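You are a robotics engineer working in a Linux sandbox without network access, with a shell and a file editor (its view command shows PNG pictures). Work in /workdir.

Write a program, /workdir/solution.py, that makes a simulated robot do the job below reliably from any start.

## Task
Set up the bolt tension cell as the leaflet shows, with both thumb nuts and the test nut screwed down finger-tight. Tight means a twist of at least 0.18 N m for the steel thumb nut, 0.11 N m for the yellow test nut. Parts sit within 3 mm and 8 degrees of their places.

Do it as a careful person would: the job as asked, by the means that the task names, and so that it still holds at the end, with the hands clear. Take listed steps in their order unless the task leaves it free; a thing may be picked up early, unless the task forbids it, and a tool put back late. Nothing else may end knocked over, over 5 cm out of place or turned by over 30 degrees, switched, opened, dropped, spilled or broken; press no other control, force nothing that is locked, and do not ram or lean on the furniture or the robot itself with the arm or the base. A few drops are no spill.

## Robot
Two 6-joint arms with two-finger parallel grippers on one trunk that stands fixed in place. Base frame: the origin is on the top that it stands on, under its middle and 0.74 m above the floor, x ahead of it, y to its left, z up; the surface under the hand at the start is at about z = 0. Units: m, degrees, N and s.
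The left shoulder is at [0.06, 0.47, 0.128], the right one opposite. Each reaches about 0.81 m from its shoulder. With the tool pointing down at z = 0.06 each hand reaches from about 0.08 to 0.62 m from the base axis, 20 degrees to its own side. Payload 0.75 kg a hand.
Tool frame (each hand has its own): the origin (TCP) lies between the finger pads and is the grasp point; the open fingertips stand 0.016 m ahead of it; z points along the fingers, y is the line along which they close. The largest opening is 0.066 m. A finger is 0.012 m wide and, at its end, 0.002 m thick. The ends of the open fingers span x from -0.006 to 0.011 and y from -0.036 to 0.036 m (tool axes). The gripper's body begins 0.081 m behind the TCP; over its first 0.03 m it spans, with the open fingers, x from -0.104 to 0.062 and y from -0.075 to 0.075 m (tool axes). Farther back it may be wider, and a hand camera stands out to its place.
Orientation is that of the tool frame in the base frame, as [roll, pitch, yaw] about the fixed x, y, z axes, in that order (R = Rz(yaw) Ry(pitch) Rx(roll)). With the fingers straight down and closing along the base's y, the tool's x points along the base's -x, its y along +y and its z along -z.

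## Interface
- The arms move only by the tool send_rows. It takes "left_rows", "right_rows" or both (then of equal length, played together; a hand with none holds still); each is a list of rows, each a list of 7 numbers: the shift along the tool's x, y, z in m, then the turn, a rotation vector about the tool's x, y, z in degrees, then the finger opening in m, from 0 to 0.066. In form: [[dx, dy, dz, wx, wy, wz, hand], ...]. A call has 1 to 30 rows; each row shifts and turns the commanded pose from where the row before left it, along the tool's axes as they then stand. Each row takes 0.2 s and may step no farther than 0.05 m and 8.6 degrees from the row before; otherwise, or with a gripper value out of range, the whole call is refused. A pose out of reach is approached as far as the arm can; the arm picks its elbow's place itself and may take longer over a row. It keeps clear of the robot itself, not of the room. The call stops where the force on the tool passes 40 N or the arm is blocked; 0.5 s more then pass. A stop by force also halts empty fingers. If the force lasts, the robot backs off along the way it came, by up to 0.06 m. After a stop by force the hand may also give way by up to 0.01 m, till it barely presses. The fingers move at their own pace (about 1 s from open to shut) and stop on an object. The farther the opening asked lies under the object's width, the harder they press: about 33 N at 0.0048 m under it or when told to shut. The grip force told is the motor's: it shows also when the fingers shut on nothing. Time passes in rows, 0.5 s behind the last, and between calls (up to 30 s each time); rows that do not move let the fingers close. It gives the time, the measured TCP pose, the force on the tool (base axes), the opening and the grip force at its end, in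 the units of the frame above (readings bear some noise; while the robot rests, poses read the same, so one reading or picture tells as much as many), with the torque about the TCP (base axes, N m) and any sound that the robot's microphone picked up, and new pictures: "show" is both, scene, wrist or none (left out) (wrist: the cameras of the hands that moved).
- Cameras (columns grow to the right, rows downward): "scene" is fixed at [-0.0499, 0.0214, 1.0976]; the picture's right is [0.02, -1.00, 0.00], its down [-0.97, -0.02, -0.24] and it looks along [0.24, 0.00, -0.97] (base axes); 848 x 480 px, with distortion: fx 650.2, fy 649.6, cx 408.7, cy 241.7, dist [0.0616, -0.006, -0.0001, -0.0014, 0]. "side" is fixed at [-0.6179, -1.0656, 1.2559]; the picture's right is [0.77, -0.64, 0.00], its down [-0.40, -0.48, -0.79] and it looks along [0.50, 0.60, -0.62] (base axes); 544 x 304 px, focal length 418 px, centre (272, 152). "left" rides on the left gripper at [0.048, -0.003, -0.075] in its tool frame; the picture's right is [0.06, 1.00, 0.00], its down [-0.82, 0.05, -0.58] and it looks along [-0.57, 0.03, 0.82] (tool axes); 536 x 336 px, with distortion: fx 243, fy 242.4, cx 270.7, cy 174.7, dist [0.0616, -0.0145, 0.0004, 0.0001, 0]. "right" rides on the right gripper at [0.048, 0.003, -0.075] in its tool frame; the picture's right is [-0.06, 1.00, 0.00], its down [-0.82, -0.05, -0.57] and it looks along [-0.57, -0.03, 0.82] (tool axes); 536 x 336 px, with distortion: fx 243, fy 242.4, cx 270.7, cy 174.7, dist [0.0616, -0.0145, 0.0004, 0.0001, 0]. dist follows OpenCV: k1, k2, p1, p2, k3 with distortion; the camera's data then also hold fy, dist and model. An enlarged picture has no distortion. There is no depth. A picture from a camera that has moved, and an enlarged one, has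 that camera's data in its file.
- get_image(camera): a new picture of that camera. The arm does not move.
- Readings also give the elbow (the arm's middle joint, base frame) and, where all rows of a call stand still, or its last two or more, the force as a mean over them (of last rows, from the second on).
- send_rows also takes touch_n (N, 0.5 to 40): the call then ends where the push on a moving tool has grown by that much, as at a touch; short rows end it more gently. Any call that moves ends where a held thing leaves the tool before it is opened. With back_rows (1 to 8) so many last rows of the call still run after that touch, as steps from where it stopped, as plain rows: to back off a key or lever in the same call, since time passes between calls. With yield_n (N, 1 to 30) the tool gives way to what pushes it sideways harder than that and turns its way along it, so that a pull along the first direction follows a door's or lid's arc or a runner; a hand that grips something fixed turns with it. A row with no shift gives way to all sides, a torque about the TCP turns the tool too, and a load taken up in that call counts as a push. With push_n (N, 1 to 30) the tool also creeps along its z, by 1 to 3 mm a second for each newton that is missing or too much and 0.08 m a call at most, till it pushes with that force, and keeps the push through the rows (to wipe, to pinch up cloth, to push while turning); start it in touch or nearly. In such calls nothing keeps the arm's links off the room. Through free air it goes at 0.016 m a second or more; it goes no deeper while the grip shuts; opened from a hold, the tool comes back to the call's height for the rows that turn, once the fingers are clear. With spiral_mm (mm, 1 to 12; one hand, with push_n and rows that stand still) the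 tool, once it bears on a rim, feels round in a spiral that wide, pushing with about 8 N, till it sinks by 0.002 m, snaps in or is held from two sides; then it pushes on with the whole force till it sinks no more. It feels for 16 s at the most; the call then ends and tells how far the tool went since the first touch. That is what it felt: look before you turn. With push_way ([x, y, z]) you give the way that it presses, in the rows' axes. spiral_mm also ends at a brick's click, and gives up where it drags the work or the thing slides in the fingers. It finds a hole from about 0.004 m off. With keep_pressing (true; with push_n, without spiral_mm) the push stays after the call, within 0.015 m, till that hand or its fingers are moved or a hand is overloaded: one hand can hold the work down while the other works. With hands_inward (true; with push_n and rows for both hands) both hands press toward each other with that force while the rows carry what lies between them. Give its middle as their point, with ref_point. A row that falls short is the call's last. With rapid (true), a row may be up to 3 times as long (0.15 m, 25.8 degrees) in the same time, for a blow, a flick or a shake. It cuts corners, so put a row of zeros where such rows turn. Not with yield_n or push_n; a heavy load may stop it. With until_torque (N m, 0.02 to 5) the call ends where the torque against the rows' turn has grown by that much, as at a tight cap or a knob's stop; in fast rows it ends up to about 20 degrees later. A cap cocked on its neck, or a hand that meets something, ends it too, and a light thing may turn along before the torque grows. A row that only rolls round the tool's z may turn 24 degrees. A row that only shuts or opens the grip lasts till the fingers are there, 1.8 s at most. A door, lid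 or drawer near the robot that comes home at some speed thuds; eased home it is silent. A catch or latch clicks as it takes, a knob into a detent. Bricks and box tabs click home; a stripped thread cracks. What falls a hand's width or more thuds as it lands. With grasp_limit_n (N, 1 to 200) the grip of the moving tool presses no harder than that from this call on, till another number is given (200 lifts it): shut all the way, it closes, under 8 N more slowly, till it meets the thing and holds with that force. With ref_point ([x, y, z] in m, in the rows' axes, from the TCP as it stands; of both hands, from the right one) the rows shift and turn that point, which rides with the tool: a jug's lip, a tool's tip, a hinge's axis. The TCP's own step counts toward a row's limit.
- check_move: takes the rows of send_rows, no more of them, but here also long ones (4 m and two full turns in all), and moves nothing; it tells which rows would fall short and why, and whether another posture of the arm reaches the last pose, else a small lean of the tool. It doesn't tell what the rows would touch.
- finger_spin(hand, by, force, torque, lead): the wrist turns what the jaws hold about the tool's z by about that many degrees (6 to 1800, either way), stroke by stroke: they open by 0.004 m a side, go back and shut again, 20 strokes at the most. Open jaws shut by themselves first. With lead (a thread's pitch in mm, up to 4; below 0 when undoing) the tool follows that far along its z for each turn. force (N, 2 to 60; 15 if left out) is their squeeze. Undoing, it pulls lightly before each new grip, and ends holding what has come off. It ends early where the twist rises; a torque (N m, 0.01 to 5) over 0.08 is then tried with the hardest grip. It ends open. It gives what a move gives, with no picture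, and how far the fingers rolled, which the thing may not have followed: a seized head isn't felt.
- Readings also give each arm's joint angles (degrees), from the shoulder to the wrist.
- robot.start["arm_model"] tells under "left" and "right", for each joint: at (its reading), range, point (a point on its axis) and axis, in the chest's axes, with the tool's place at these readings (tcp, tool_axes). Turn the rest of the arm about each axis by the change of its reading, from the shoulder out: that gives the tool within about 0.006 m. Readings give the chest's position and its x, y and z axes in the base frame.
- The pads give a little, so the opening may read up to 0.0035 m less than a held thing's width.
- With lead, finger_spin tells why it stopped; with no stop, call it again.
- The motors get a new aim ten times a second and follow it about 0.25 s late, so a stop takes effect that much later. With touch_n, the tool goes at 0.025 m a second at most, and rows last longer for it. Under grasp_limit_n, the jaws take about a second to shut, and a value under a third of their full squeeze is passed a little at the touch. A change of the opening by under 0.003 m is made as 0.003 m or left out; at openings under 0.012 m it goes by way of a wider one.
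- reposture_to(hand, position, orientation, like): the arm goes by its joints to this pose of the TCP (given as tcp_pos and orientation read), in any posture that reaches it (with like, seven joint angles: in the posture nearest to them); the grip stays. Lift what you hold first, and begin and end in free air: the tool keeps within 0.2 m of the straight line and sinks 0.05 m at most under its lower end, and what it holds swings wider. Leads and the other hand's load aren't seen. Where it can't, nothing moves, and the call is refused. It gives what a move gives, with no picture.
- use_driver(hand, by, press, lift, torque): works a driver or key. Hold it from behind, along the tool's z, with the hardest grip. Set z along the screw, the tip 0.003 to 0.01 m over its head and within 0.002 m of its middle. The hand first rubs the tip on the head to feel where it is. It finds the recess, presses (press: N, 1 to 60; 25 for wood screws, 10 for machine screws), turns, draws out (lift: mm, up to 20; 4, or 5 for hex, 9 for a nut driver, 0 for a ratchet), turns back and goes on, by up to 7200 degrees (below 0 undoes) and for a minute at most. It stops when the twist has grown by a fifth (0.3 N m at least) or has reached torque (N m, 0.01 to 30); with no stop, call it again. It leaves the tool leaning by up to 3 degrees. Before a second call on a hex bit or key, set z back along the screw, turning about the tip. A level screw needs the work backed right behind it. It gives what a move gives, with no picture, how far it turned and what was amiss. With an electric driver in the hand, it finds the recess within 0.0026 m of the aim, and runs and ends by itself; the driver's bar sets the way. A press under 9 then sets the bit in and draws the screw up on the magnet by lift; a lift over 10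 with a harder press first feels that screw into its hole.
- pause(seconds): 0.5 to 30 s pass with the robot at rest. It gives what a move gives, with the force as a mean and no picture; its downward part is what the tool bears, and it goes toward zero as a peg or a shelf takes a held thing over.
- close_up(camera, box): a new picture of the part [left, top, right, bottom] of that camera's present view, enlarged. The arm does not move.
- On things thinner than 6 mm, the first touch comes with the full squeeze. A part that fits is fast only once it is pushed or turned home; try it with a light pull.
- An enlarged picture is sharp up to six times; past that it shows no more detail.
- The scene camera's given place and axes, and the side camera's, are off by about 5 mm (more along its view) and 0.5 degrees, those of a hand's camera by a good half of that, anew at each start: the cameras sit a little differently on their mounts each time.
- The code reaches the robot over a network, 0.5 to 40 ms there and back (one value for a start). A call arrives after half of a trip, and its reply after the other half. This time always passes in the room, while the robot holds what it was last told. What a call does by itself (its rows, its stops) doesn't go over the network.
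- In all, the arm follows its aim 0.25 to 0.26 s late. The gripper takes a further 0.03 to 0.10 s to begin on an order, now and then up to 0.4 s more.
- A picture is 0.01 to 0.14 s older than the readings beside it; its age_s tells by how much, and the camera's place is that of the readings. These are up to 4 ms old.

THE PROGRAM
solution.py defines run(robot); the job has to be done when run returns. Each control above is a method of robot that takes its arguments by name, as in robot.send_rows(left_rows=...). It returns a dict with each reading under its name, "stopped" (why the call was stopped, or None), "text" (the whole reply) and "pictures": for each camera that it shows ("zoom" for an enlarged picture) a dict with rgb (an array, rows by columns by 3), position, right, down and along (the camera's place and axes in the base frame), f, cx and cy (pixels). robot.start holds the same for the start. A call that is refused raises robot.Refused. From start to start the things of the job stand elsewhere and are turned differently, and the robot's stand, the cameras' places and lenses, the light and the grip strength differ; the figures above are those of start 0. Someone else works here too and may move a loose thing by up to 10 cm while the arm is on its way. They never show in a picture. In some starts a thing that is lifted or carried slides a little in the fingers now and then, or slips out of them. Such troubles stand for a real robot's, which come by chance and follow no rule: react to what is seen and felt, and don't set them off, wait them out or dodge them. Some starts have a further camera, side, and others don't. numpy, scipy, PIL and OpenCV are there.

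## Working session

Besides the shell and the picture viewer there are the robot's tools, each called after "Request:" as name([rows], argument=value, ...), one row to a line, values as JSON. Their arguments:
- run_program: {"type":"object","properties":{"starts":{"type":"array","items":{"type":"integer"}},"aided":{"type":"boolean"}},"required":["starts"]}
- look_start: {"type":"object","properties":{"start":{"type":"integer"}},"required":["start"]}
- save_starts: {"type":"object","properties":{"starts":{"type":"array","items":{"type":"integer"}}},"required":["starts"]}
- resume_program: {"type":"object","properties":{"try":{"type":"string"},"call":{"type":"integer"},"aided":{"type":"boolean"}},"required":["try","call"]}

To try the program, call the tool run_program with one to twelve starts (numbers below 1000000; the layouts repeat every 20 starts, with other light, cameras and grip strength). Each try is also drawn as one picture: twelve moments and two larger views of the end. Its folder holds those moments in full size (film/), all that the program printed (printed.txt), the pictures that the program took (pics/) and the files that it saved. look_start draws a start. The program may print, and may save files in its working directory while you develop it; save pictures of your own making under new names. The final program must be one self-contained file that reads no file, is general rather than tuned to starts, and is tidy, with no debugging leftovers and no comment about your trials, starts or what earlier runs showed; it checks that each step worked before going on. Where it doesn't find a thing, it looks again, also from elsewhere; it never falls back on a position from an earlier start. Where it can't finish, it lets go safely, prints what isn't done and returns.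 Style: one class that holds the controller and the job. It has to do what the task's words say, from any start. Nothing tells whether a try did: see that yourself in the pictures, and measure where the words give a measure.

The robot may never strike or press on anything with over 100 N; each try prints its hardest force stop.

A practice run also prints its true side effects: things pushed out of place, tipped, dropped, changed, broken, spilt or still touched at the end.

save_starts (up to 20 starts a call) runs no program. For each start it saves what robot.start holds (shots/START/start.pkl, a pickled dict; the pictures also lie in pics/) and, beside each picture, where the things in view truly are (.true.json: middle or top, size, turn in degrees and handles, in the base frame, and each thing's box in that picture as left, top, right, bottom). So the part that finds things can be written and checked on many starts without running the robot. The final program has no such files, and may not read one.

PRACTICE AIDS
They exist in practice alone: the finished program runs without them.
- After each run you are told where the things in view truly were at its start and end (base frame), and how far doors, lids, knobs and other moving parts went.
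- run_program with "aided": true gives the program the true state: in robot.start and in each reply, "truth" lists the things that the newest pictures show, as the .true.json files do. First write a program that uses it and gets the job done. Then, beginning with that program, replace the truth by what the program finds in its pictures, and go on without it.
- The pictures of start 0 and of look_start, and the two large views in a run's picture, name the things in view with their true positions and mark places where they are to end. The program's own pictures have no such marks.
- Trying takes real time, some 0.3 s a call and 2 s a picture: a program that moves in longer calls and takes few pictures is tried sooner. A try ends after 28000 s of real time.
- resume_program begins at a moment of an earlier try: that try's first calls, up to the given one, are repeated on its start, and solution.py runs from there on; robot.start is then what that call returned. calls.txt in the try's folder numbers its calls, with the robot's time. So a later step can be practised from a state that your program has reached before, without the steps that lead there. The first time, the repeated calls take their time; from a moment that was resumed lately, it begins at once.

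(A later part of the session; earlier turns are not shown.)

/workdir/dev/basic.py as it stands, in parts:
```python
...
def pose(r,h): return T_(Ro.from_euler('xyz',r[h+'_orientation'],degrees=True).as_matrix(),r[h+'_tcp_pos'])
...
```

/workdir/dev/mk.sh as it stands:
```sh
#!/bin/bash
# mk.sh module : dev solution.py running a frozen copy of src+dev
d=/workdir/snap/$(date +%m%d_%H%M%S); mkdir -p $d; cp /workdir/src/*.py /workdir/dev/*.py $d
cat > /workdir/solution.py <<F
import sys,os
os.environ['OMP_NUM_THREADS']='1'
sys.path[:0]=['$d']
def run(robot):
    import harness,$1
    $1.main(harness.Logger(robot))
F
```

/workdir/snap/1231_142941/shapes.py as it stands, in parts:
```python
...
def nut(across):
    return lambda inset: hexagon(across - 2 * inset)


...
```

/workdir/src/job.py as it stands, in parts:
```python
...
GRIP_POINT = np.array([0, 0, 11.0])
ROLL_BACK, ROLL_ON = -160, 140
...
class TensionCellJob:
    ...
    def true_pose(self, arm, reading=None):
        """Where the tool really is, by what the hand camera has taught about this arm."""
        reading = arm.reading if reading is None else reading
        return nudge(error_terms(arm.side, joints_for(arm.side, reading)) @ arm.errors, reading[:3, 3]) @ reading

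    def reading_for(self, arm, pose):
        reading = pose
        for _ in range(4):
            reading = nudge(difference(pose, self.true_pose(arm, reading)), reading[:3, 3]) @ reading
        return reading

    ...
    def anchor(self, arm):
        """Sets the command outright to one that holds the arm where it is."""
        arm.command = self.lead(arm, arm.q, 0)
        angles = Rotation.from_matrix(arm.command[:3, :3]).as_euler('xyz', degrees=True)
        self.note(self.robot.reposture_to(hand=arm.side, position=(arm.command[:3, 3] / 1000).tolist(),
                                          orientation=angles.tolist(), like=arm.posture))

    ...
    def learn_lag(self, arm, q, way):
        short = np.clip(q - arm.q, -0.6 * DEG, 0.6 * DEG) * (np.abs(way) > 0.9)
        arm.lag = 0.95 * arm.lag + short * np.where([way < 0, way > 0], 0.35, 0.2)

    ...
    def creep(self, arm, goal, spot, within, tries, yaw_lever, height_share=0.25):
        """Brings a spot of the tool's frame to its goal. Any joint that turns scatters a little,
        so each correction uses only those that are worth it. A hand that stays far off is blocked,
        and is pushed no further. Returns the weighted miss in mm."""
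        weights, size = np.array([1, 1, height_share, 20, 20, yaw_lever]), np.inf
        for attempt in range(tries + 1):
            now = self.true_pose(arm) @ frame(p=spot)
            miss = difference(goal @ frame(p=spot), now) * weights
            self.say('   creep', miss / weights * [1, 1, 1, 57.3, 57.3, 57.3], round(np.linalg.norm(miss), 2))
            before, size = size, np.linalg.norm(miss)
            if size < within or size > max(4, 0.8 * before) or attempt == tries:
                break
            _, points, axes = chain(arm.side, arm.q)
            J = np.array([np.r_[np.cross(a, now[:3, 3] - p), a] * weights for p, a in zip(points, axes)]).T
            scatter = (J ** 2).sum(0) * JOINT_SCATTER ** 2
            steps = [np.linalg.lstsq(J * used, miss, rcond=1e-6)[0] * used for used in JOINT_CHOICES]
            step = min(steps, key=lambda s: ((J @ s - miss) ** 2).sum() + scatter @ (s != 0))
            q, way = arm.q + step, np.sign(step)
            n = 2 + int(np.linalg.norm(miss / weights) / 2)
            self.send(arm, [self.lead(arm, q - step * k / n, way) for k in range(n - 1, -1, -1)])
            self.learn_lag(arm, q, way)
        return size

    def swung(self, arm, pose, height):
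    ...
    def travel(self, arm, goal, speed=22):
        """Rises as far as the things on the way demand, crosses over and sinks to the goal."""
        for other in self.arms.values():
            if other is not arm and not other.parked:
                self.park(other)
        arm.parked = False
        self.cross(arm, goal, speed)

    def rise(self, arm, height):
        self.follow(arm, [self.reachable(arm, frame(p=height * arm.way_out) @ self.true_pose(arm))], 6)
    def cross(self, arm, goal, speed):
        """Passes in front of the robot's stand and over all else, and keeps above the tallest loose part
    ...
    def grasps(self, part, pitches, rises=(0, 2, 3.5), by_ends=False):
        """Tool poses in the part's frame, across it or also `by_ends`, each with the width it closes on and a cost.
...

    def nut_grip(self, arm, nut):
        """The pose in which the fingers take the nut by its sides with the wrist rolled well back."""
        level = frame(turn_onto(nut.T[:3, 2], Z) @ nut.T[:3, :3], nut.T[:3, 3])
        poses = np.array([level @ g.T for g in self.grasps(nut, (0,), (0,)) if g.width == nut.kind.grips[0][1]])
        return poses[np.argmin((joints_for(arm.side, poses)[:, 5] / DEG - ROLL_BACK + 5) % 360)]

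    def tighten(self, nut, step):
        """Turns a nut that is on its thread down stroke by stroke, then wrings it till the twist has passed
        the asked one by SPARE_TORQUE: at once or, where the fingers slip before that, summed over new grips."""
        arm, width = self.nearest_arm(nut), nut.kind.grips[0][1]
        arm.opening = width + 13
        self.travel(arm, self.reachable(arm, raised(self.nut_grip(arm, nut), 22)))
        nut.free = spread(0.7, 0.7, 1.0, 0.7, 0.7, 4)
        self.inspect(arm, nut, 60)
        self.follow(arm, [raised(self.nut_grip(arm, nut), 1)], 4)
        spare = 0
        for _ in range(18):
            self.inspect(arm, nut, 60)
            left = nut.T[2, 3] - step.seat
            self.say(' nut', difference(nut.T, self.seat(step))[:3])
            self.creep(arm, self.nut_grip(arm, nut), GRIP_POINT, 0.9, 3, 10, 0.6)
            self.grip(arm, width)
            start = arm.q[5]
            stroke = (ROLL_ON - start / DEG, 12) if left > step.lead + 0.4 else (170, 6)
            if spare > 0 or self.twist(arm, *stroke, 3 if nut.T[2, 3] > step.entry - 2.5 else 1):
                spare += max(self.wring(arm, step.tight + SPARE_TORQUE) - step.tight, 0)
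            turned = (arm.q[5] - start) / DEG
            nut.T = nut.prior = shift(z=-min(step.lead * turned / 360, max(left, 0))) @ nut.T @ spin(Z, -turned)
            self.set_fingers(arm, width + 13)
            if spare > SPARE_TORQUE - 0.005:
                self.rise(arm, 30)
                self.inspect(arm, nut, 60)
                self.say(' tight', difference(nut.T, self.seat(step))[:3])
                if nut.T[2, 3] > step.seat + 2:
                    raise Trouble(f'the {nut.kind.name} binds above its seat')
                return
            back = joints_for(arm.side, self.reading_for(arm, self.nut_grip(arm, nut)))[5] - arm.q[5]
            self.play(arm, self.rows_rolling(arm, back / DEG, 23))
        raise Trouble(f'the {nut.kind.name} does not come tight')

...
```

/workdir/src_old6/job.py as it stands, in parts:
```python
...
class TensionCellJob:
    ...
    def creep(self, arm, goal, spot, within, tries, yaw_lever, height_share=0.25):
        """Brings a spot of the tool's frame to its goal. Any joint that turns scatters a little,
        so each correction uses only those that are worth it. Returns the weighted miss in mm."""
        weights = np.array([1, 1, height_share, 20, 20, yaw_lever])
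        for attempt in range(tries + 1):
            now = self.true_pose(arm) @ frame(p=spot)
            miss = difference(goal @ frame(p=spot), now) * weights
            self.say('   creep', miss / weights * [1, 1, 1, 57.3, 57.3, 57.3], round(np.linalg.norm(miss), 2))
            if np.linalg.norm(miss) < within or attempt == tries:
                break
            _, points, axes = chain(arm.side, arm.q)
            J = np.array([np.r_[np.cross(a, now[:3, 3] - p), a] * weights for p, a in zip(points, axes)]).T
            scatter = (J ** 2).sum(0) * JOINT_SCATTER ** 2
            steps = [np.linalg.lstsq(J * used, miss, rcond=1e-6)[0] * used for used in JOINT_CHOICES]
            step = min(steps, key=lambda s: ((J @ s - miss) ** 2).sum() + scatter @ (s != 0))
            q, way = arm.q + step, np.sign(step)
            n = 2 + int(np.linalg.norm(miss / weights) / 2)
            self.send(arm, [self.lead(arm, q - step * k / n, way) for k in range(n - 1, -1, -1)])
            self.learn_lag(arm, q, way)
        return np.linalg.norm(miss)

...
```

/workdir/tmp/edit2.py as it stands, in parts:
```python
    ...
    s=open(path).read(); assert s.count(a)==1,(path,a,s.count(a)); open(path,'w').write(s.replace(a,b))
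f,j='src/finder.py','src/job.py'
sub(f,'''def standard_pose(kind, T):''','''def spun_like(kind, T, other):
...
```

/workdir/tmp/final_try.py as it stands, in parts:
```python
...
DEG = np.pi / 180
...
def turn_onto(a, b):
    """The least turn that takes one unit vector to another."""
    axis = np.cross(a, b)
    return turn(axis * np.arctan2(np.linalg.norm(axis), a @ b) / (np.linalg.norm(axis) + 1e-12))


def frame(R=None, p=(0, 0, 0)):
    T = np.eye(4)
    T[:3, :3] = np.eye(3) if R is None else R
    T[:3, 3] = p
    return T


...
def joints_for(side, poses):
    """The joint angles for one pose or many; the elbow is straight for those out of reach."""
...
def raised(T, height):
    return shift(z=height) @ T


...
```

```bash
cd /workdir && cat > tmp/edit3.py <<'E'
import re
p='src/job.py'; s=open(p).read()
def rep(a,b):
    global s
    assert s.count(a)==1,(s.count(a),a)
    s=s.replace(a,b)
rep('''so each correction uses only those that are worth it. A hand that stays far off is blocked,
        and is pushed no further. Returns the weighted miss in mm."""
        weights, size = np.array([1, 1, height_share, 20, 20, yaw_lever]), np.inf
''','''so each correction uses only those that are worth it. Returns the weighted miss in mm."""
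        weights = np.array([1, 1, height_share, 20, 20, yaw_lever])
''')
rep('''            before, size = size, np.linalg.norm(miss)
            if size < within or size > max(4, 0.8 * before) or attempt == tries:
''','''            if np.linalg.norm(miss) < within or attempt == tries:
''')
rep('''            self.learn_lag(arm, q, way)
        return size
''','''            self.learn_lag(arm, q, way)
        return np.linalg.norm(miss)
''')
rep('''        arm.parked = False
        self.cross(arm, goal, speed)
''','''        arm.parked = False
        self.cross(arm, goal, speed)
        self.anchor(arm)
''')
rep('''    def nut_grip(self, arm, nut):
        """The pose in which the fingers take the nut by its sides with the wrist rolled well back."""
        level = frame(turn_onto(nut.T[:3, 2], Z) @ nut.T[:3, :3], nut.T[:3, 3])
        poses = np.array([level @ g.T for g in self.grasps(nut, (0,), (0,)) if g.width == nut.kind.grips[0][1]])
        return poses[np.argmin((joints_for(arm.side, poses)[:, 5] / DEG - ROLL_BACK + 5) % 360)]
''','''    def nut_grips(self, nut):
        """The poses in which the fingers take the nut by its sides."""
        level = frame(turn_onto(nut.T[:3, 2], Z) @ nut.T[:3, :3], nut.T[:3, 3])
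        return np.array([level @ g.T for g in self.grasps(nut, (0,), (0,)) if g.width == nut.kind.grips[0][1]])

    def rolled_back(self, arm, nut):
        """The grip on the nut for which the wrist is rolled well back."""
        poses = self.nut_grips(nut)
        return poses[np.argmin((joints_for(arm.side, poses)[:, 5] / DEG - ROLL_BACK + 5) % 360)]
''')
rep('''raised(self.nut_grip(arm, nut), 22)''','''raised(self.rolled_back(arm, nut), 22)''')
rep('''raised(self.nut_grip(arm, nut), 1)''','''raised(self.rolled_back(arm, nut), 1)''')
rep('''            self.creep(arm, self.nut_grip(arm, nut), GRIP_POINT, 0.9, 3, 10, 0.6)
''','''            nearest = max(self.nut_grips(nut), key=lambda pose: pose[:3, 0] @ self.true_pose(arm)[:3, 0])
            self.creep(arm, nearest, GRIP_POINT, 0.9, 3, 10, 0.6)
''')
rep('''self.reading_for(arm, self.nut_grip(arm, nut))''','''self.reading_for(arm, self.rolled_back(arm, nut))''')
open(p,'w').write(s)
E
python3 tmp/edit3.py && diff src/job.py src_old6/job.py; cat src/shapes.py; cat tmp/t37.py; cat tmp/t33.py; cat dev/full.py dev/part.py
```

```text
8c8
< HOVER = 5.5
---
> HOVER = 3.5
190d189
<         self.anchor(arm)
347,348c346
<         expected = part.T
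<         views = self.look(arm, part, expected[:3, 3], across)
---
>         views = self.look(arm, part, part.T[:3, 3], across)
350c348
<         found = best_fit(views, part.shape, [part.T, expected, *guesses], part.free, others)
---
>         found = best_fit(views, part.shape, [part.T, *guesses], part.free, others)
365d362
<         part.T, part.prior = (spun_like(part.kind, T, expected) for T in (part.T, part.prior))
693c690
<         if np.linalg.norm(difference(part.T, planned)[3:]) > 14 * DEG:
---
>         if part.T[:3, 2] @ planned[:3, 2] < 0.97:
871,872c868,869
<     def nut_grips(self, nut):
<         """The poses in which the fingers take the nut by its sides."""
---
>     def nut_grip(self, arm, nut):
>         """The pose in which the fingers take the nut by its sides with the wrist rolled well back."""
874,878c871
<         return np.array([level @ g.T for g in self.grasps(nut, (0,), (0,)) if g.width == nut.kind.grips[0][1]])
< 
<     def rolled_back(self, arm, nut):
<         """The grip on the nut for which the wrist is rolled well back."""
<         poses = self.nut_grips(nut)
---
>         poses = np.array([level @ g.T for g in self.grasps(nut, (0,), (0,)) if g.width == nut.kind.grips[0][1]])
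886c879
<         self.travel(arm, self.reachable(arm, raised(self.rolled_back(arm, nut), 22)))
---
>         self.travel(arm, self.reachable(arm, raised(self.nut_grip(arm, nut), 22)))
889c882
<         self.follow(arm, [raised(self.rolled_back(arm, nut), 1)], 4)
---
>         self.follow(arm, [raised(self.nut_grip(arm, nut), 1)], 4)
895,896c888
<             nearest = max(self.nut_grips(nut), key=lambda pose: pose[:3, 0] @ self.true_pose(arm)[:3, 0])
<             self.creep(arm, nearest, GRIP_POINT, 0.9, 3, 10, 0.6)
---
>             self.creep(arm, self.nut_grip(arm, nut), GRIP_POINT, 0.9, 3, 10, 0.6)
912c904
<             back = joints_for(arm.side, self.reading_for(arm, self.rolled_back(arm, nut)))[5] - arm.q[5]
---
>             back = joints_for(arm.side, self.reading_for(arm, self.nut_grip(arm, nut)))[5] - arm.q[5]
from core import *

# ------------------------------------------------------------------ the things of the job
# A part has its origin in its middle and its z along its bore or shank. The board and the base
# have theirs on the table, with x along the line of the studs.

BOARD_TOP, POCKET_FLOOR, BASE_TOP, STUD_TOP, BOLT_TOP, STUD = 12.0, 24.0, 34.0, 88.8, 107.6, 55.0


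def tube(outer, bore, z0, z1, bevel, bore_bevel):
    rims = ((outer - bevel, 0), (outer, bevel), (bore + bore_bevel, 0), (bore, bore_bevel))
    waist = max(bevel, bore_bevel)
    return join(circles(*[rim for r, down in rims for rim in ((r, z0 + down), (r, z1 - down))]),
                wall(outer, z0 + bevel, z1 - bevel), solid(z0, z1, (outer - bevel, 0, 0), (bore + bore_bevel, 0, 0)),
                solid(z0 + waist, z1 - waist, (outer, 0, 0), (bore, 0, 0)))


def prism(outline, z0, z1, bevel, *holes):
    """A bevelled slab; `outline(inset)` gives its polygon."""
    return join(loop(outline(bevel), z0, z1), loop(outline(0), z0 + bevel, z1 - bevel),
                posts(outline(0), z0 + bevel, z1 - bevel), solid(z0, z1, outline(bevel), *holes),
                solid(z0 + bevel, z1 - bevel, outline(0), *holes))


def oblong(a, b):
    return lambda inset: rectangle(a - 2 * inset, b - 2 * inset)


def six_sided(across):
    return lambda inset: hexagon(across - 2 * inset)


def pin(r, z0, z1, tip_r, tip_length, at=(0, 0)):
    return join(circles((tip_r, z1), (r, z1 - tip_length), at=at), wall(r, z0, z1 - tip_length, at),
                solid(z0, z1 - tip_length, (r, *at)), solid(z0, z1, (tip_r, *at)))


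def block(a, b, x, y, top):
    return solid(BOARD_TOP, top, rectangle(a, b) + (x, y))


BOARD = shape(loop(rectangle(800, 260), BOARD_TOP), solid(0, BOARD_TOP, rectangle(800, 260)),
              loop(rectangle(170, 20) + (0, -117), BOARD_TOP),
              loop(rectangle(36, 36) + (-150, 50), 20), circles((11.5, 20), at=(-150, 50)), block(36, 36, -150, 50, 20),
              block(8, 50, 165, 55, 20), block(8, 50, 235, 55, 20),
              *[block(27, 27, x, y, 20) for x in (-74.5, 74.5) for y in (-39.5, 39.5)],
              *[pin(4, BOARD_TOP, 26, 3.2, 0.8, (x, -40)) for x in (-230, 230)],
              solid(BOARD_TOP, 21, (9, 150, -40)), solid(BOARD_TOP, 27, (5.5, 150, -40)))
BASE = shape(loop(rectangle(159.1, 89.1), BASE_TOP), loop(rectangle(160, 90), BASE_TOP - 0.7),
             loop(rectangle(39.6, 31.6), BASE_TOP), loop(rectangle(36.8, 28.8), BASE_TOP - 1.5, POCKET_FLOOR),
             solid(BOARD_TOP, BASE_TOP - 1.5, rectangle(160, 90), rectangle(36.8, 28.8)),
             solid(BOARD_TOP, BASE_TOP - 0.7, rectangle(160, 90), rectangle(38.4, 30.4)),
             solid(BOARD_TOP, BASE_TOP, rectangle(159.1, 89.1), rectangle(39.6, 31.6)),
             *[pin(3.97, BASE_TOP, STUD_TOP, 2.63, 2.2, (x, 0)) for x in (-STUD, STUD)])
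FITTINGS = shape({'solids': BOARD.solids[1:]})
TABLE = shape(solid(-30, 0, rectangle(3000, 3000)))
LEAFLET = shape(loop(rectangle(420, 305) + (0, 152.5), 0), solid(-30, -0.1, rectangle(420, 305) + (0, 152.5)))
LEAFLET_ON_BOARD = shift(y=139, z=1) @ spin(X, 59)


def part_kind(name, form, mass, grips, depth, step=15, flips=True, warm=False, sides=((0, 90),)):
    """`grips` are (turn, width) across it, `depth` is how far the fingertips go below its top, `step`
    the turn after which it looks the same, `flips` whether either end may be up, `warm` whether it is
    yellow or orange, and `sides` the (turn, tip) after which it lies on its side."""
    hull = np.array([(*p, z) for z0, z1, outer, holes in form.solids for z in (z0, z1)
                     for outline in (outer, *holes) for p in points_along(outline)])
    faces = [(np.eye(4), range(0, step, 15 if step == 15 else 6))]
    faces += [(spin(Y, tip) @ spin(Z, turned), range(0, 180 if flips else 360, 10)) for turned, tip in sides]
    faces += [(spin(Y, 180), faces[0][1])] * (not flips and name != 'bolt')
    return Record(name=name, shape=form, hull=hull, height=float(np.ptp(hull[:, 2])),
                  radius=np.linalg.norm(hull, axis=1).max(), lever=np.abs(hull[:, :2]).max() if step > 15 else 3,
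                  mass=mass, grips=grips, depth=depth, step=step, flips=flips, warm=warm, faces=faces)


def points_along(outline):
    if isinstance(outline, tuple):
        angles = np.arange(16) * np.pi / 8
        return outline[0] * np.c_[np.cos(angles), np.sin(angles)] + outline[1:]
    return np.vstack([np.linspace(a, b, 1 + int(np.linalg.norm(b - a) / 5), endpoint=False)
                      for a, b in zip(outline, np.roll(outline, -1, 0))])


def all_round(width, step=15, first=0):
    return [(yaw, width) for yaw in range(first, 360, step)]


HOLDER = part_kind('holder', shape(prism(oblong(36, 28), -12, 12, 0.55, hexagon(21)), loop(hexagon(21), 12),
                                   loop(hexagon(18.8), 10.7), solid(-12, 4, rectangle(30, 26))),
                   0.17, all_round(28, 180) + all_round(36, 180, 90), 8.5, 180, False, sides=((0, 90), (90, 90)))
BOLT = part_kind('bolt', shape(prism(six_sided(18), -33.8, -26.2, 0.7), pin(5.85, -26.2, 33.8, 4.3, 2.4),
                               circles((5.85, -26.2))),
                 0.07, all_round(12), 36, 60, False, True, ((0, 93),))
RING = part_kind('ring', shape(tube(22, 6.6, -11, 11, 0.7, 0.95),
                               circles((13, 11.1), (19.95, 11.1), (22.05, 7.8), (22.05, -7.8))),
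                 0.23, all_round(43.4), 14, warm=True)
SLEEVE = part_kind('sleeve', shape(tube(8.98, 4.55, -18.5, 18.5, 0.6, 0.85)), 0.05, all_round(18), 16)
PLATE = part_kind('plate', shape(prism(oblong(140, 40), -5, 5, 0.45, (12.3, 0, 0), (5.3, STUD, 0), (5.3, -STUD, 0)),
                                 circles((12.3, 5), (11.5, 4)),
                                 *[circles((5.3, 5), (4.45, 4), at=(x, 0)) for x in (-STUD, STUD)]),
                  0.4, all_round(40, 180), 8, 180, sides=())
THUMB_NUT = part_kind('thumb nut', shape(tube(13.05, 4.22, -3.5, 7.55, 0.6, 0.38),
                                         tube(7.5, 4.22, -7.55, -3.5, 0.4, 0.38)),
                      0.04, all_round(26), 10, flips=False)
BUSH = part_kind('bush', shape(tube(11.12, 6.6, -12, 12, 0.6, 1.0)), 0.05, all_round(22), 8, warm=True)
WASHER = part_kind('washer', shape(tube(13.95, 6.6, -2, 2, 0.4, 0.45)), 0.01, all_round(27.4), 6.5, sides=())
TEST_NUT = part_kind('test nut', shape(prism(six_sided(18), -5.4, 5.4, 0.55, (6.95, 0, 0)),
                                       solid(-4.5, 4.5, hexagon(17), (5.33, 0, 0)),
                                       circles((6.95, 5.4), (6.95, -5.4), (5.33, 4.5), (5.33, -4.5))),
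                     0.02, all_round(18, 60, 30) + all_round(20.8, 60), 8, 60, warm=True)


def step_for(kind, entry, seat, x=0.0, guide=None, lead=0.0, tight=0.0):
    """`entry` and `seat` are the heights of the part's underside where it first meets the cell and where it
    ends, `x` its place along the studs' line, `guide` the kind of part that it goes in or on, if not the
    base. A nut has its thread's `lead` in mm and is `tight` at that many N m."""
    return Record(kind=kind, entry=entry + kind.height / 2, seat=seat + kind.height / 2, x=x, guide=guide,
                  lead=lead, tight=tight, done=False)


def leaflet_steps():
    return [step_for(HOLDER, BASE_TOP, POCKET_FLOOR),
            step_for(BOLT, 48.0, 40.0, guide=HOLDER),
            step_for(RING, BOLT_TOP, 48.0, guide=BOLT),
            *[step_for(SLEEVE, STUD_TOP, BASE_TOP, x) for x in (-STUD, STUD)],
            step_for(PLATE, STUD_TOP, 71.0),
            *[step_for(THUMB_NUT, STUD_TOP, 81.0, x, lead=1.25, tight=0.18) for x in (-STUD, STUD)],
            step_for(BUSH, BOLT_TOP, 70.0, guide=BOLT),
            step_for(WASHER, BOLT_TOP, 94.0, guide=BOLT),
            step_for(TEST_NUT, BOLT_TOP, 98.0, guide=BOLT, lead=1.75, tight=0.11)]
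from harness import *
import sys
def series(run,side):
    cmd=None; q0=None; out=[]; anchors=[]
    for f in sorted(glob.glob(f'runs/{run}/log/[0-9]*.pkl'))[1:]:
        n=int(f[-8:-4]); nm,k,r=pickle.load(open(f,'rb'))
        if nm=='reposture_to' and k['hand']==side:
            cmd=frame(Rotation.from_euler('xyz',k['orientation'],degrees=True).as_matrix(),1000*np.array(k['position'])); anchors.append(n)
        if nm=='send_rows' and side+'_rows' in k:
            for row in k[side+'_rows']: cmd=cmd@frame(turn(np.array(row[3:6])*DEG),1000*np.array(row[:3]))
            T=frame(Rotation.from_euler('xyz',r[side+'_orientation'],degrees=True).as_matrix(),1000*np.array(r[side+'_tcp_pos']))
            q=joints_for(side,T)/DEG; qc=joints_for(side,cmd)/DEG
            if q0 is not None and not r['stopped'] and 'commanded pose' not in r['text']: out.append([n,*(q-q0),*(qc-q)])
            q0=q
    return np.array(out),anchors
runs=sys.argv[1:]
W,H=400,130; im=np.full((H*len(runs)*2,W*4,3),255,np.uint8)
for i,run in enumerate(runs):
  for s,side in enumerate(('left','right')):
    d,an=series(run,side); y0=(2*i+s)*H
    for c,j in enumerate((0,2,3,4)):
        x0=c*W; cv2.rectangle(im,(x0,y0),(x0+W,y0+H),(0,0,0)); cv2.line(im,(x0,y0+H//2),(x0+W,y0+H//2),(200,200,200))
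        cv2.putText(im,f'{run[-3:]} {side} j{j+1} +-1.5',(x0+3,y0+12),0,.4,(0,0,0))
        for a in an: cv2.line(im,(x0+a//2,y0),(x0+a//2,y0+H),(0,200,0))
        for r in d:
            if abs(r[1+j])>.1 and abs(r[7+j])<1.5: cv2.circle(im,(x0+int(r[0]/2),int(y0+H/2-r[7+j]*H/3)),2,(0,0,255) if r[1+j]>0 else (255,0,0),-1)
cv2.imwrite('tmp/a.png',im)
import re,glob,numpy as np,sys
worst=[];fin=[];cnt=[]
for f in sorted(glob.glob(f'runs/{sys.argv[1]}_start*/say.txt')):
    cur=None;plan=''
    for l in open(f):
        if '] plan ' in l: plan=l.split('] ',1)[1][:28]
        if ' width ' in l and 'direct' in plan: cur=[]; plan_=plan; plan=''
        m=re.search(r'creep \[(.*)\] (\S+)',l)
        if cur is not None and m:
            v=[float(x) for x in m.group(1).split()]+[float(m.group(2))]
            if not cur or v!=cur[-1]: cur.append(v)
        if cur and re.search('dipped|twisted|recover',l):
            c=np.array(cur); worst.append(c[:,2].max()); fin.append(c[-1,-1]); cnt.append(len(c))
            if c[:,2].max()>3.3: print(f[5:17],plan_,len(c),c[:,2].max(),c[-1,-1],l.split()[1])
            cur=None
worst=np.array(worst);print(len(worst),np.percentile(worst,[50,75,90,95,100]),'final',np.percentile(fin,[50,90,100]),'n',np.percentile(cnt,[50,90,100]))
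from harness import *
def main(robot):
    j=Dev(robot)
    try: j.run()
    except Exception:
        j.say(traceback.format_exc()); raise
    finally: j.say('END t',robot.last.get('time'),'cpu %.0f'%time.process_time())
"""as full, but layout 8 stops after the first sleeve"""
from harness import *
def main(robot):
    j=Dev(robot); start=int(os.getcwd().split('start')[-1].split('_')[0])
    try:
        if start%20==8:
            j.get_ready()
            for s in j.steps[:4]: j.carry_out(s)
        else: j.run()
    except Exception:
        j.say(traceback.format_exc()); raise
    finally: j.say('END t',robot.last.get('time'),'cpu %.0f'%time.process_time())
```

```bash
cd /workdir && grep -il "refus" runs/*/calls.txt runs/*/printed.txt runs/*/say.txt 2>/dev/null | tail -20; grep -ih "reposture" runs/02[0-8]_*/calls.txt | wc -l; grep -ih "reposture" runs/028_start170/calls.txt | head -5; cat dev/harness.py | head -80
```

```text
runs/003_start2/printed.txt
770
1 1.0 s reposture_to
2 1.8 s reposture_to
338 572.0 s reposture_to
478 786.7 s reposture_to
553 900.5 s reposture_to
import sys,pickle,os,time,traceback,glob
from dv import *
import job
from job import *
K=np.array([1,1,1,57.3,57.3,57.3])
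def slim(r,keep):
    if keep or 'pictures' not in r: return r
    return {**r,'pictures':{}}
class Logger:
    """robot proxy that stores each reply (pictures only if keep)"""
    def __init__(s,robot,keep=False):
        s.r=robot; s.start=robot.start; s.Refused=robot.Refused; s.n=0; os.makedirs('log',exist_ok=True); s.keep=keep
        pickle.dump(('start',{},robot.start),open('log/0000.pkl','wb')); s.last=robot.start
    def __getattr__(s,name):
        def call(**k):
            r=getattr(s.r,name)(**k); s.n+=1
            if 'time' in r: s.last=r
            pickle.dump((name,k,slim(r,s.keep)),open(f'log/{s.n:04d}.pkl','wb'))
            return r
        return call
class End(BaseException): pass
class Replay:
    class Refused(Exception): pass
    def __init__(s,run,stop=10**9,n=0):
        s.d=f'/workdir/runs/{run}/log'; s.n=0; s.start=s.load()[2]; s.stop=stop; s.last=s.start; s.n=n
    def load(s):
        p=f'{s.d}/{s.n:04d}.pkl'
        if not os.path.exists(p): raise End('no more')
        return pickle.load(open(p,'rb'))
    def __getattr__(s,name):
        def call(**k):
            s.n+=1
            if s.n>s.stop: raise End('stop')
            nm,kk,r=s.load()
            if nm!=name: raise End(f'diverged at {s.n}: {name} vs {nm}')
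            if 'time' in r: s.last=r
            return r
        return call
def jpg(v):
    d={k:x for k,x in vars(v).items() if k not in('cache','shadow','rgb')}
    d['jpg']=cv2.imencode('.jpg',v.rgb,[cv2.IMWRITE_JPEG_QUALITY,96])[1]; d['shadow']=None if v.shadow is None else cv2.imencode('.png',v.shadow)[1]
    return d
def unjpg(d):
    d=dict(d)
    if 'jpg' in d:
        d['rgb']=cv2.imdecode(d.pop('jpg'),1); d['shadow']=None if d['shadow'] is None else cv2.imdecode(d['shadow'],0)
    return Record(**d,cache={})
class Dev(TensionCellJob):
    dump=True
    def say(s,*w): print(f'[{s.robot.n}]',*w,flush=True,file=sys.stdout if isinstance(s.robot,Replay) else open('say.txt','a'))
    def store(s,vs,arm=None,subject=None):
        if not s.dump or isinstance(s.robot,Replay): return
        rec=dict(parts=[(p.kind.name,p.T,bool(arm) and p is arm.held) for p in s.parts],base=s.base.T,board=s.board.T,views=[jpg(v) for v in vs])
        if arm: rec.update(side=arm.side,tool=s.true_pose(arm),mount=arm.mount,reading=arm.reading,held=arm.held and arm.held.kind.name,grip=arm.grip)
        pickle.dump(rec,open(f'log/look_{s.robot.n:04d}.pkl','wb'))
    def look(s,arm,subject=None,focus=None,across=70):
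        vs=super().look(arm,subject,focus,across); s.store(vs,arm); return vs
    def fit_held(s,arm,views):
        try: super().fit_held(arm,views)
        except Trouble: s.store(views,arm); raise
    def scene_view(s,focus):
        v=super().scene_view(focus); s.store([v]); return v
    def find_board(s):
        super().find_board(); s.store([s.overview])
    def carry_out(s,step):
        if not step.done: s.checkpoint(step.kind.name); super().carry_out(step)
    def recover(s,step):
        s.say('!! recover',traceback.format_exc()[-200:] if False else '',s.robot.last.get('stopped')); s.checkpoint('recover'); super().recover(step)
    def checkpoint(s,tag):
        if s.overview is not None: s.overview.cache={}
        st={k:v for k,v in vars(s).items() if k not in("robot","tighten")}
        if not isinstance(s.robot,Replay): pickle.dump(st,open(f'log/state_{s.robot.n:04d}.pkl','wb'))
        s.say('== checkpoint',tag,'t',s.robot.last.get('time'),'cpu %.0f'%time.process_time())
    def restore(s,path):
        vars(s).update(pickle.load(open(path,'rb')))
        for p in s.parts+s.not_there: p.kind=KINDS[p.kind.name]; p.shape=p.kind.shape
        done=[t.done for t in s.steps]; s.steps=leaflet_steps()
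        for t,d in zip(s.steps,done): t.done=d
        s.base.shape=BASE; s.board.shape=BOARD
        for a in s.arms.values(): a.way_out=Z
```

```bash
cd /workdir && cat runs/003_start2/printed.txt | grep -i -B2 -A2 refus | head -20; dev/mk.sh full && cat solution.py
```

```text
rightparts {'position': array([0.1464, 0.0569, 1.1618]), 'right': array([ 0.4264, -0.9045,  0.    ]), 'down': array([-0.8989, -0.4237, -0.1114]), 'along': array([ 0.1008,  0.0475, -0.9938]), 'f': 2164.6, 'cx': -81.4, 'cy': 87.1, 'age_s': 0.132, 'rgb': (482, 848, 3)} ['stopped', 'text', '4.02 times; it has an f, cx and cy of its own', 'truth', 'pictures']
w {'position': array([0.3006, 0.3925, 0.3353]), 'right': array([-0.0588,  0.9983,  0.0026]), 'down': array([0.8209, 0.0469, 0.5691]), 'along': array([ 0.568 ,  0.0355, -0.8223]), 'f': 635.5, 'cx': 447.0, 'cy': 446.0, 'age_s': 0.119, 'rgb': (332, 536, 3)} ['stopped', 'text', '2.62 times; it has an f, cx and cy of its own', 'truth', 'pictures']
['Refused', '__class__', '__delattr__', '__dict__', '__dir__', '__doc__', '__eq__', '__firstlineno__', '__format__', '__ge__', '__getattr__', '__getattribute__', '__getstate__', '__gt__', '__hash__', '__init__', '__init_subclass__', '__le__', '__lt__', '__module__', '__ne__', '__new__', '__reduce__', '__reduce_ex__', '__repr__', '__setattr__', '__sizeof__', '__static_attributes__', '__str__', '__subclasshook__', '__weakref__', '_answer', '_n', 'start']
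{'stopped': None, 'text': 'time: 1.4\nleft_tcp_pos: [0.3486, 0.3953, 0.2604]\nleft_orientation: [179.8, -0.4, -180.0]\nleft_contact_force: [-0.1, 0.1, -0.8]\nleft_mean force: [-0.49, -0.18, -0.39]\nleft_moment: [0.0, -0.04, -0.01]\nleft_grip_width: 0.066\nleft_grip_force: 0.1\nleft_joint angles: [14.6, -11.0, 0.0, 96.0, -0.1, 95.6, 14.5]\nleft_elbow: [0.0609, 0.47, 0.4341]\nright_tcp_pos: [0.3959, -0.4696, 0.2044]\nright_orientation: [179.9, -0.6, 179.8]\nright_contact_force: [1.4, 0.5, 1.0]\nright_mean force: [1.69, -0.26, 1.42]\nright_moment: [-0.01, 0.08, 0.0]\nright_grip_width: 0.066\nright_grip_force: 0.0\nright_joint angles: [0.0, -3.9, 0.0, 99.1, 0.1, 85.4, 0.1]\nright_elbow: [0.0989, -0.47, 0.4308]\nchest position: [0.0, -0.0, 0.1281]\nchest axes: [[1.0, 0.0, 0.0], [0.0, 1.0, 0.0], [0.0, 0.0, 1.0]]', 'time': 1.4, 'left_tcp_pos': [0.3486, 0.3953, 0.2604], 'left_orientation': [179.8, -0.4, -180.0], 'left_contact_force': [-0.1, 0.1, -0.8], 'left_mean force': [-0.49, -0.18, -0.39], 'left_moment': [0.0, -0.04, -0.01], 'left_grip_width': 0.066, 'left_grip_force': 0.1, 'left_joint angles': [14.6, -11.0, 0.0, 96.0, -0.1, 95.6, 14.5], 'left_elbow': [0.0609, 0.47, 0.4341], 'right_tcp_pos': [0.3959, -0.4696, 0.2044], 'right_orientation': [179.9, -0.6, 179.8], 'right_contact_force': [1.4, 0.5, 1.0], 'right_mean force': [1.69, -0.26, 1.42], 'right_moment': [-0.01, 0.08, 0.0], 'right_grip_width': 0.066, 'right_grip_force': 0.0, 'right_joint angles': [0.0, -3.9, 0.0, 99.1, 0.1, 85.4, 0.1], 'right_elbow': [0.0989, -0.47, 0.4308], 'chest position': [0.0, -0.0, 0.1281], 'chest axes': [[1.0, 0.0, 0.0], [0.0, 1.0, 0.0], [0.0, 0.0, 1.0]], 'truth': [{'name': 'bolt head holder', 'centre': [0.273, 0.329, 0.024], 'size': [0.036, 0.028, 0.024], 'yaw': 153.0, 'tilt': 0, 'foot_top_z': [0.012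, 0.036]}, {'name': 'yellow test bolt', 'centre': [0.416, 0.117, 0.046], 'size': [0.018, 0.021, 0.068], 'yaw': 95.0, 'tilt': 0, 'foot_top_z': [0.012, 0.08]}, {'name': 'load cell ring', 'centre': [0.419, 0.369, 0.023], 'size': [0.043, 0.043, 0.022], 'yaw': -147.0, 'tilt': 0, 'foot_top_z': [0.012, 0.034]}, {'name': 'cell spacer sleeve', 'centre': [0.316, 0.209, 0.031], 'size': [0.018, 0.018, 0.037], 'yaw': -13.0, 'tilt': 0, 'foot_top_z': [0.012, 0.049]}, {'name': 'cell spacer sleeve', 'centre': [0.233, -0.241, 0.031], 'size': [0.018, 0.018, 0.037], 'yaw': -20.0, 'tilt': 0, 'foot_top_z': [0.012, 0.049]}, {'name': 'bearing plate', 'centre': [0.365, -0.135, 0.025], 'size': [0.14, 0.04, 0.01], 'yaw': -90.0, 'tilt': 0, 'foot_top_z': [0.02, 0.03]}, {'name': 'brass bolt bush', 'centre': [0.328, 0.379, 0.024], 'size': [0.022, 0.022, 0.024], 'yaw': -153.0, 'tilt': 0, 'foot_top_z': [0.012, 0.036]}, {'name': 'hardened washer', 'centre': [0.27, -0.085, 0.023], 'size': [0.027, 0.027, 0.004], 'yaw': -90.0, 'tilt': 0, 'foot_top_z': [0.021, 0.025]}, {'name': 'steel thumb nut', 'centre': [0.207, 0.364, 0.02], 'size': [0.026, 0.026, 0.015], 'yaw': 54.0, 'tilt': 0, 'foot_top_z': [0.012, 0.027]}, {'name': 'steel thumb nut', 'centre': [0.203, -0.124, 0.02], 'size': [0.026, 0.026, 0.015], 'yaw': -14.0, 'tilt': 0, 'foot_top_z': [0.012, 0.027]}, {'name': 'yellow test nut', 'centre': [0.417, -0.211, 0.017], 'size': [0.018, 0.021, 0.011], 'yaw': 88.0, 'tilt': 0, 'foot_top_z': [0.012, 0.023]}, {'name': 'orange cloth', 'centre': [0.279, -0.432, 0.022], 'corners': [[0.256, -0.34, 0.012], [0.179, -0.427, 0.004], [0.313, -0.523, 0.016], [0.346, -0.405, 0.017]], 'top_z': 0.059, 'own_corners': [[0.346, -0.405, 0.017], [0.326, -0.517, 0.022], [0.333, -0.461, 0.052], [0.242, -0.346, 0.001]], 'lies_open': 0.22},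 {'name': 'tension cell base', 'centre': [0.31, 0.065, 0.05], 'size': [0.16, 0.09, 0.077], 'yaw': -90.0, 'tilt': 0, 'foot_top_z': [0.012, 0.089]}, {'name': 'tension cell work board', 'centre': [0.31, 0.065, 0.013], 'size': [0.8, 0.26, 0.026], 'yaw': -90.0, 'tilt': 0, 'foot_top_z': [0.0, 0.026]}, {'name': 'tension cell leaflet', 'centre': [0.545, 0.065, 0.133], 'size': [0.42, 0.193, 0.265], 'yaw': -90.0, 'tilt': 0, 'foot_top_z': [0.0, 0.265]}], 'pictures': {}}
import sys,os
os.environ['OMP_NUM_THREADS']='1'
sys.path[:0]=['/workdir/snap/1231_173608']
def run(robot):
    import harness,full
    full.main(harness.Logger(robot))
```

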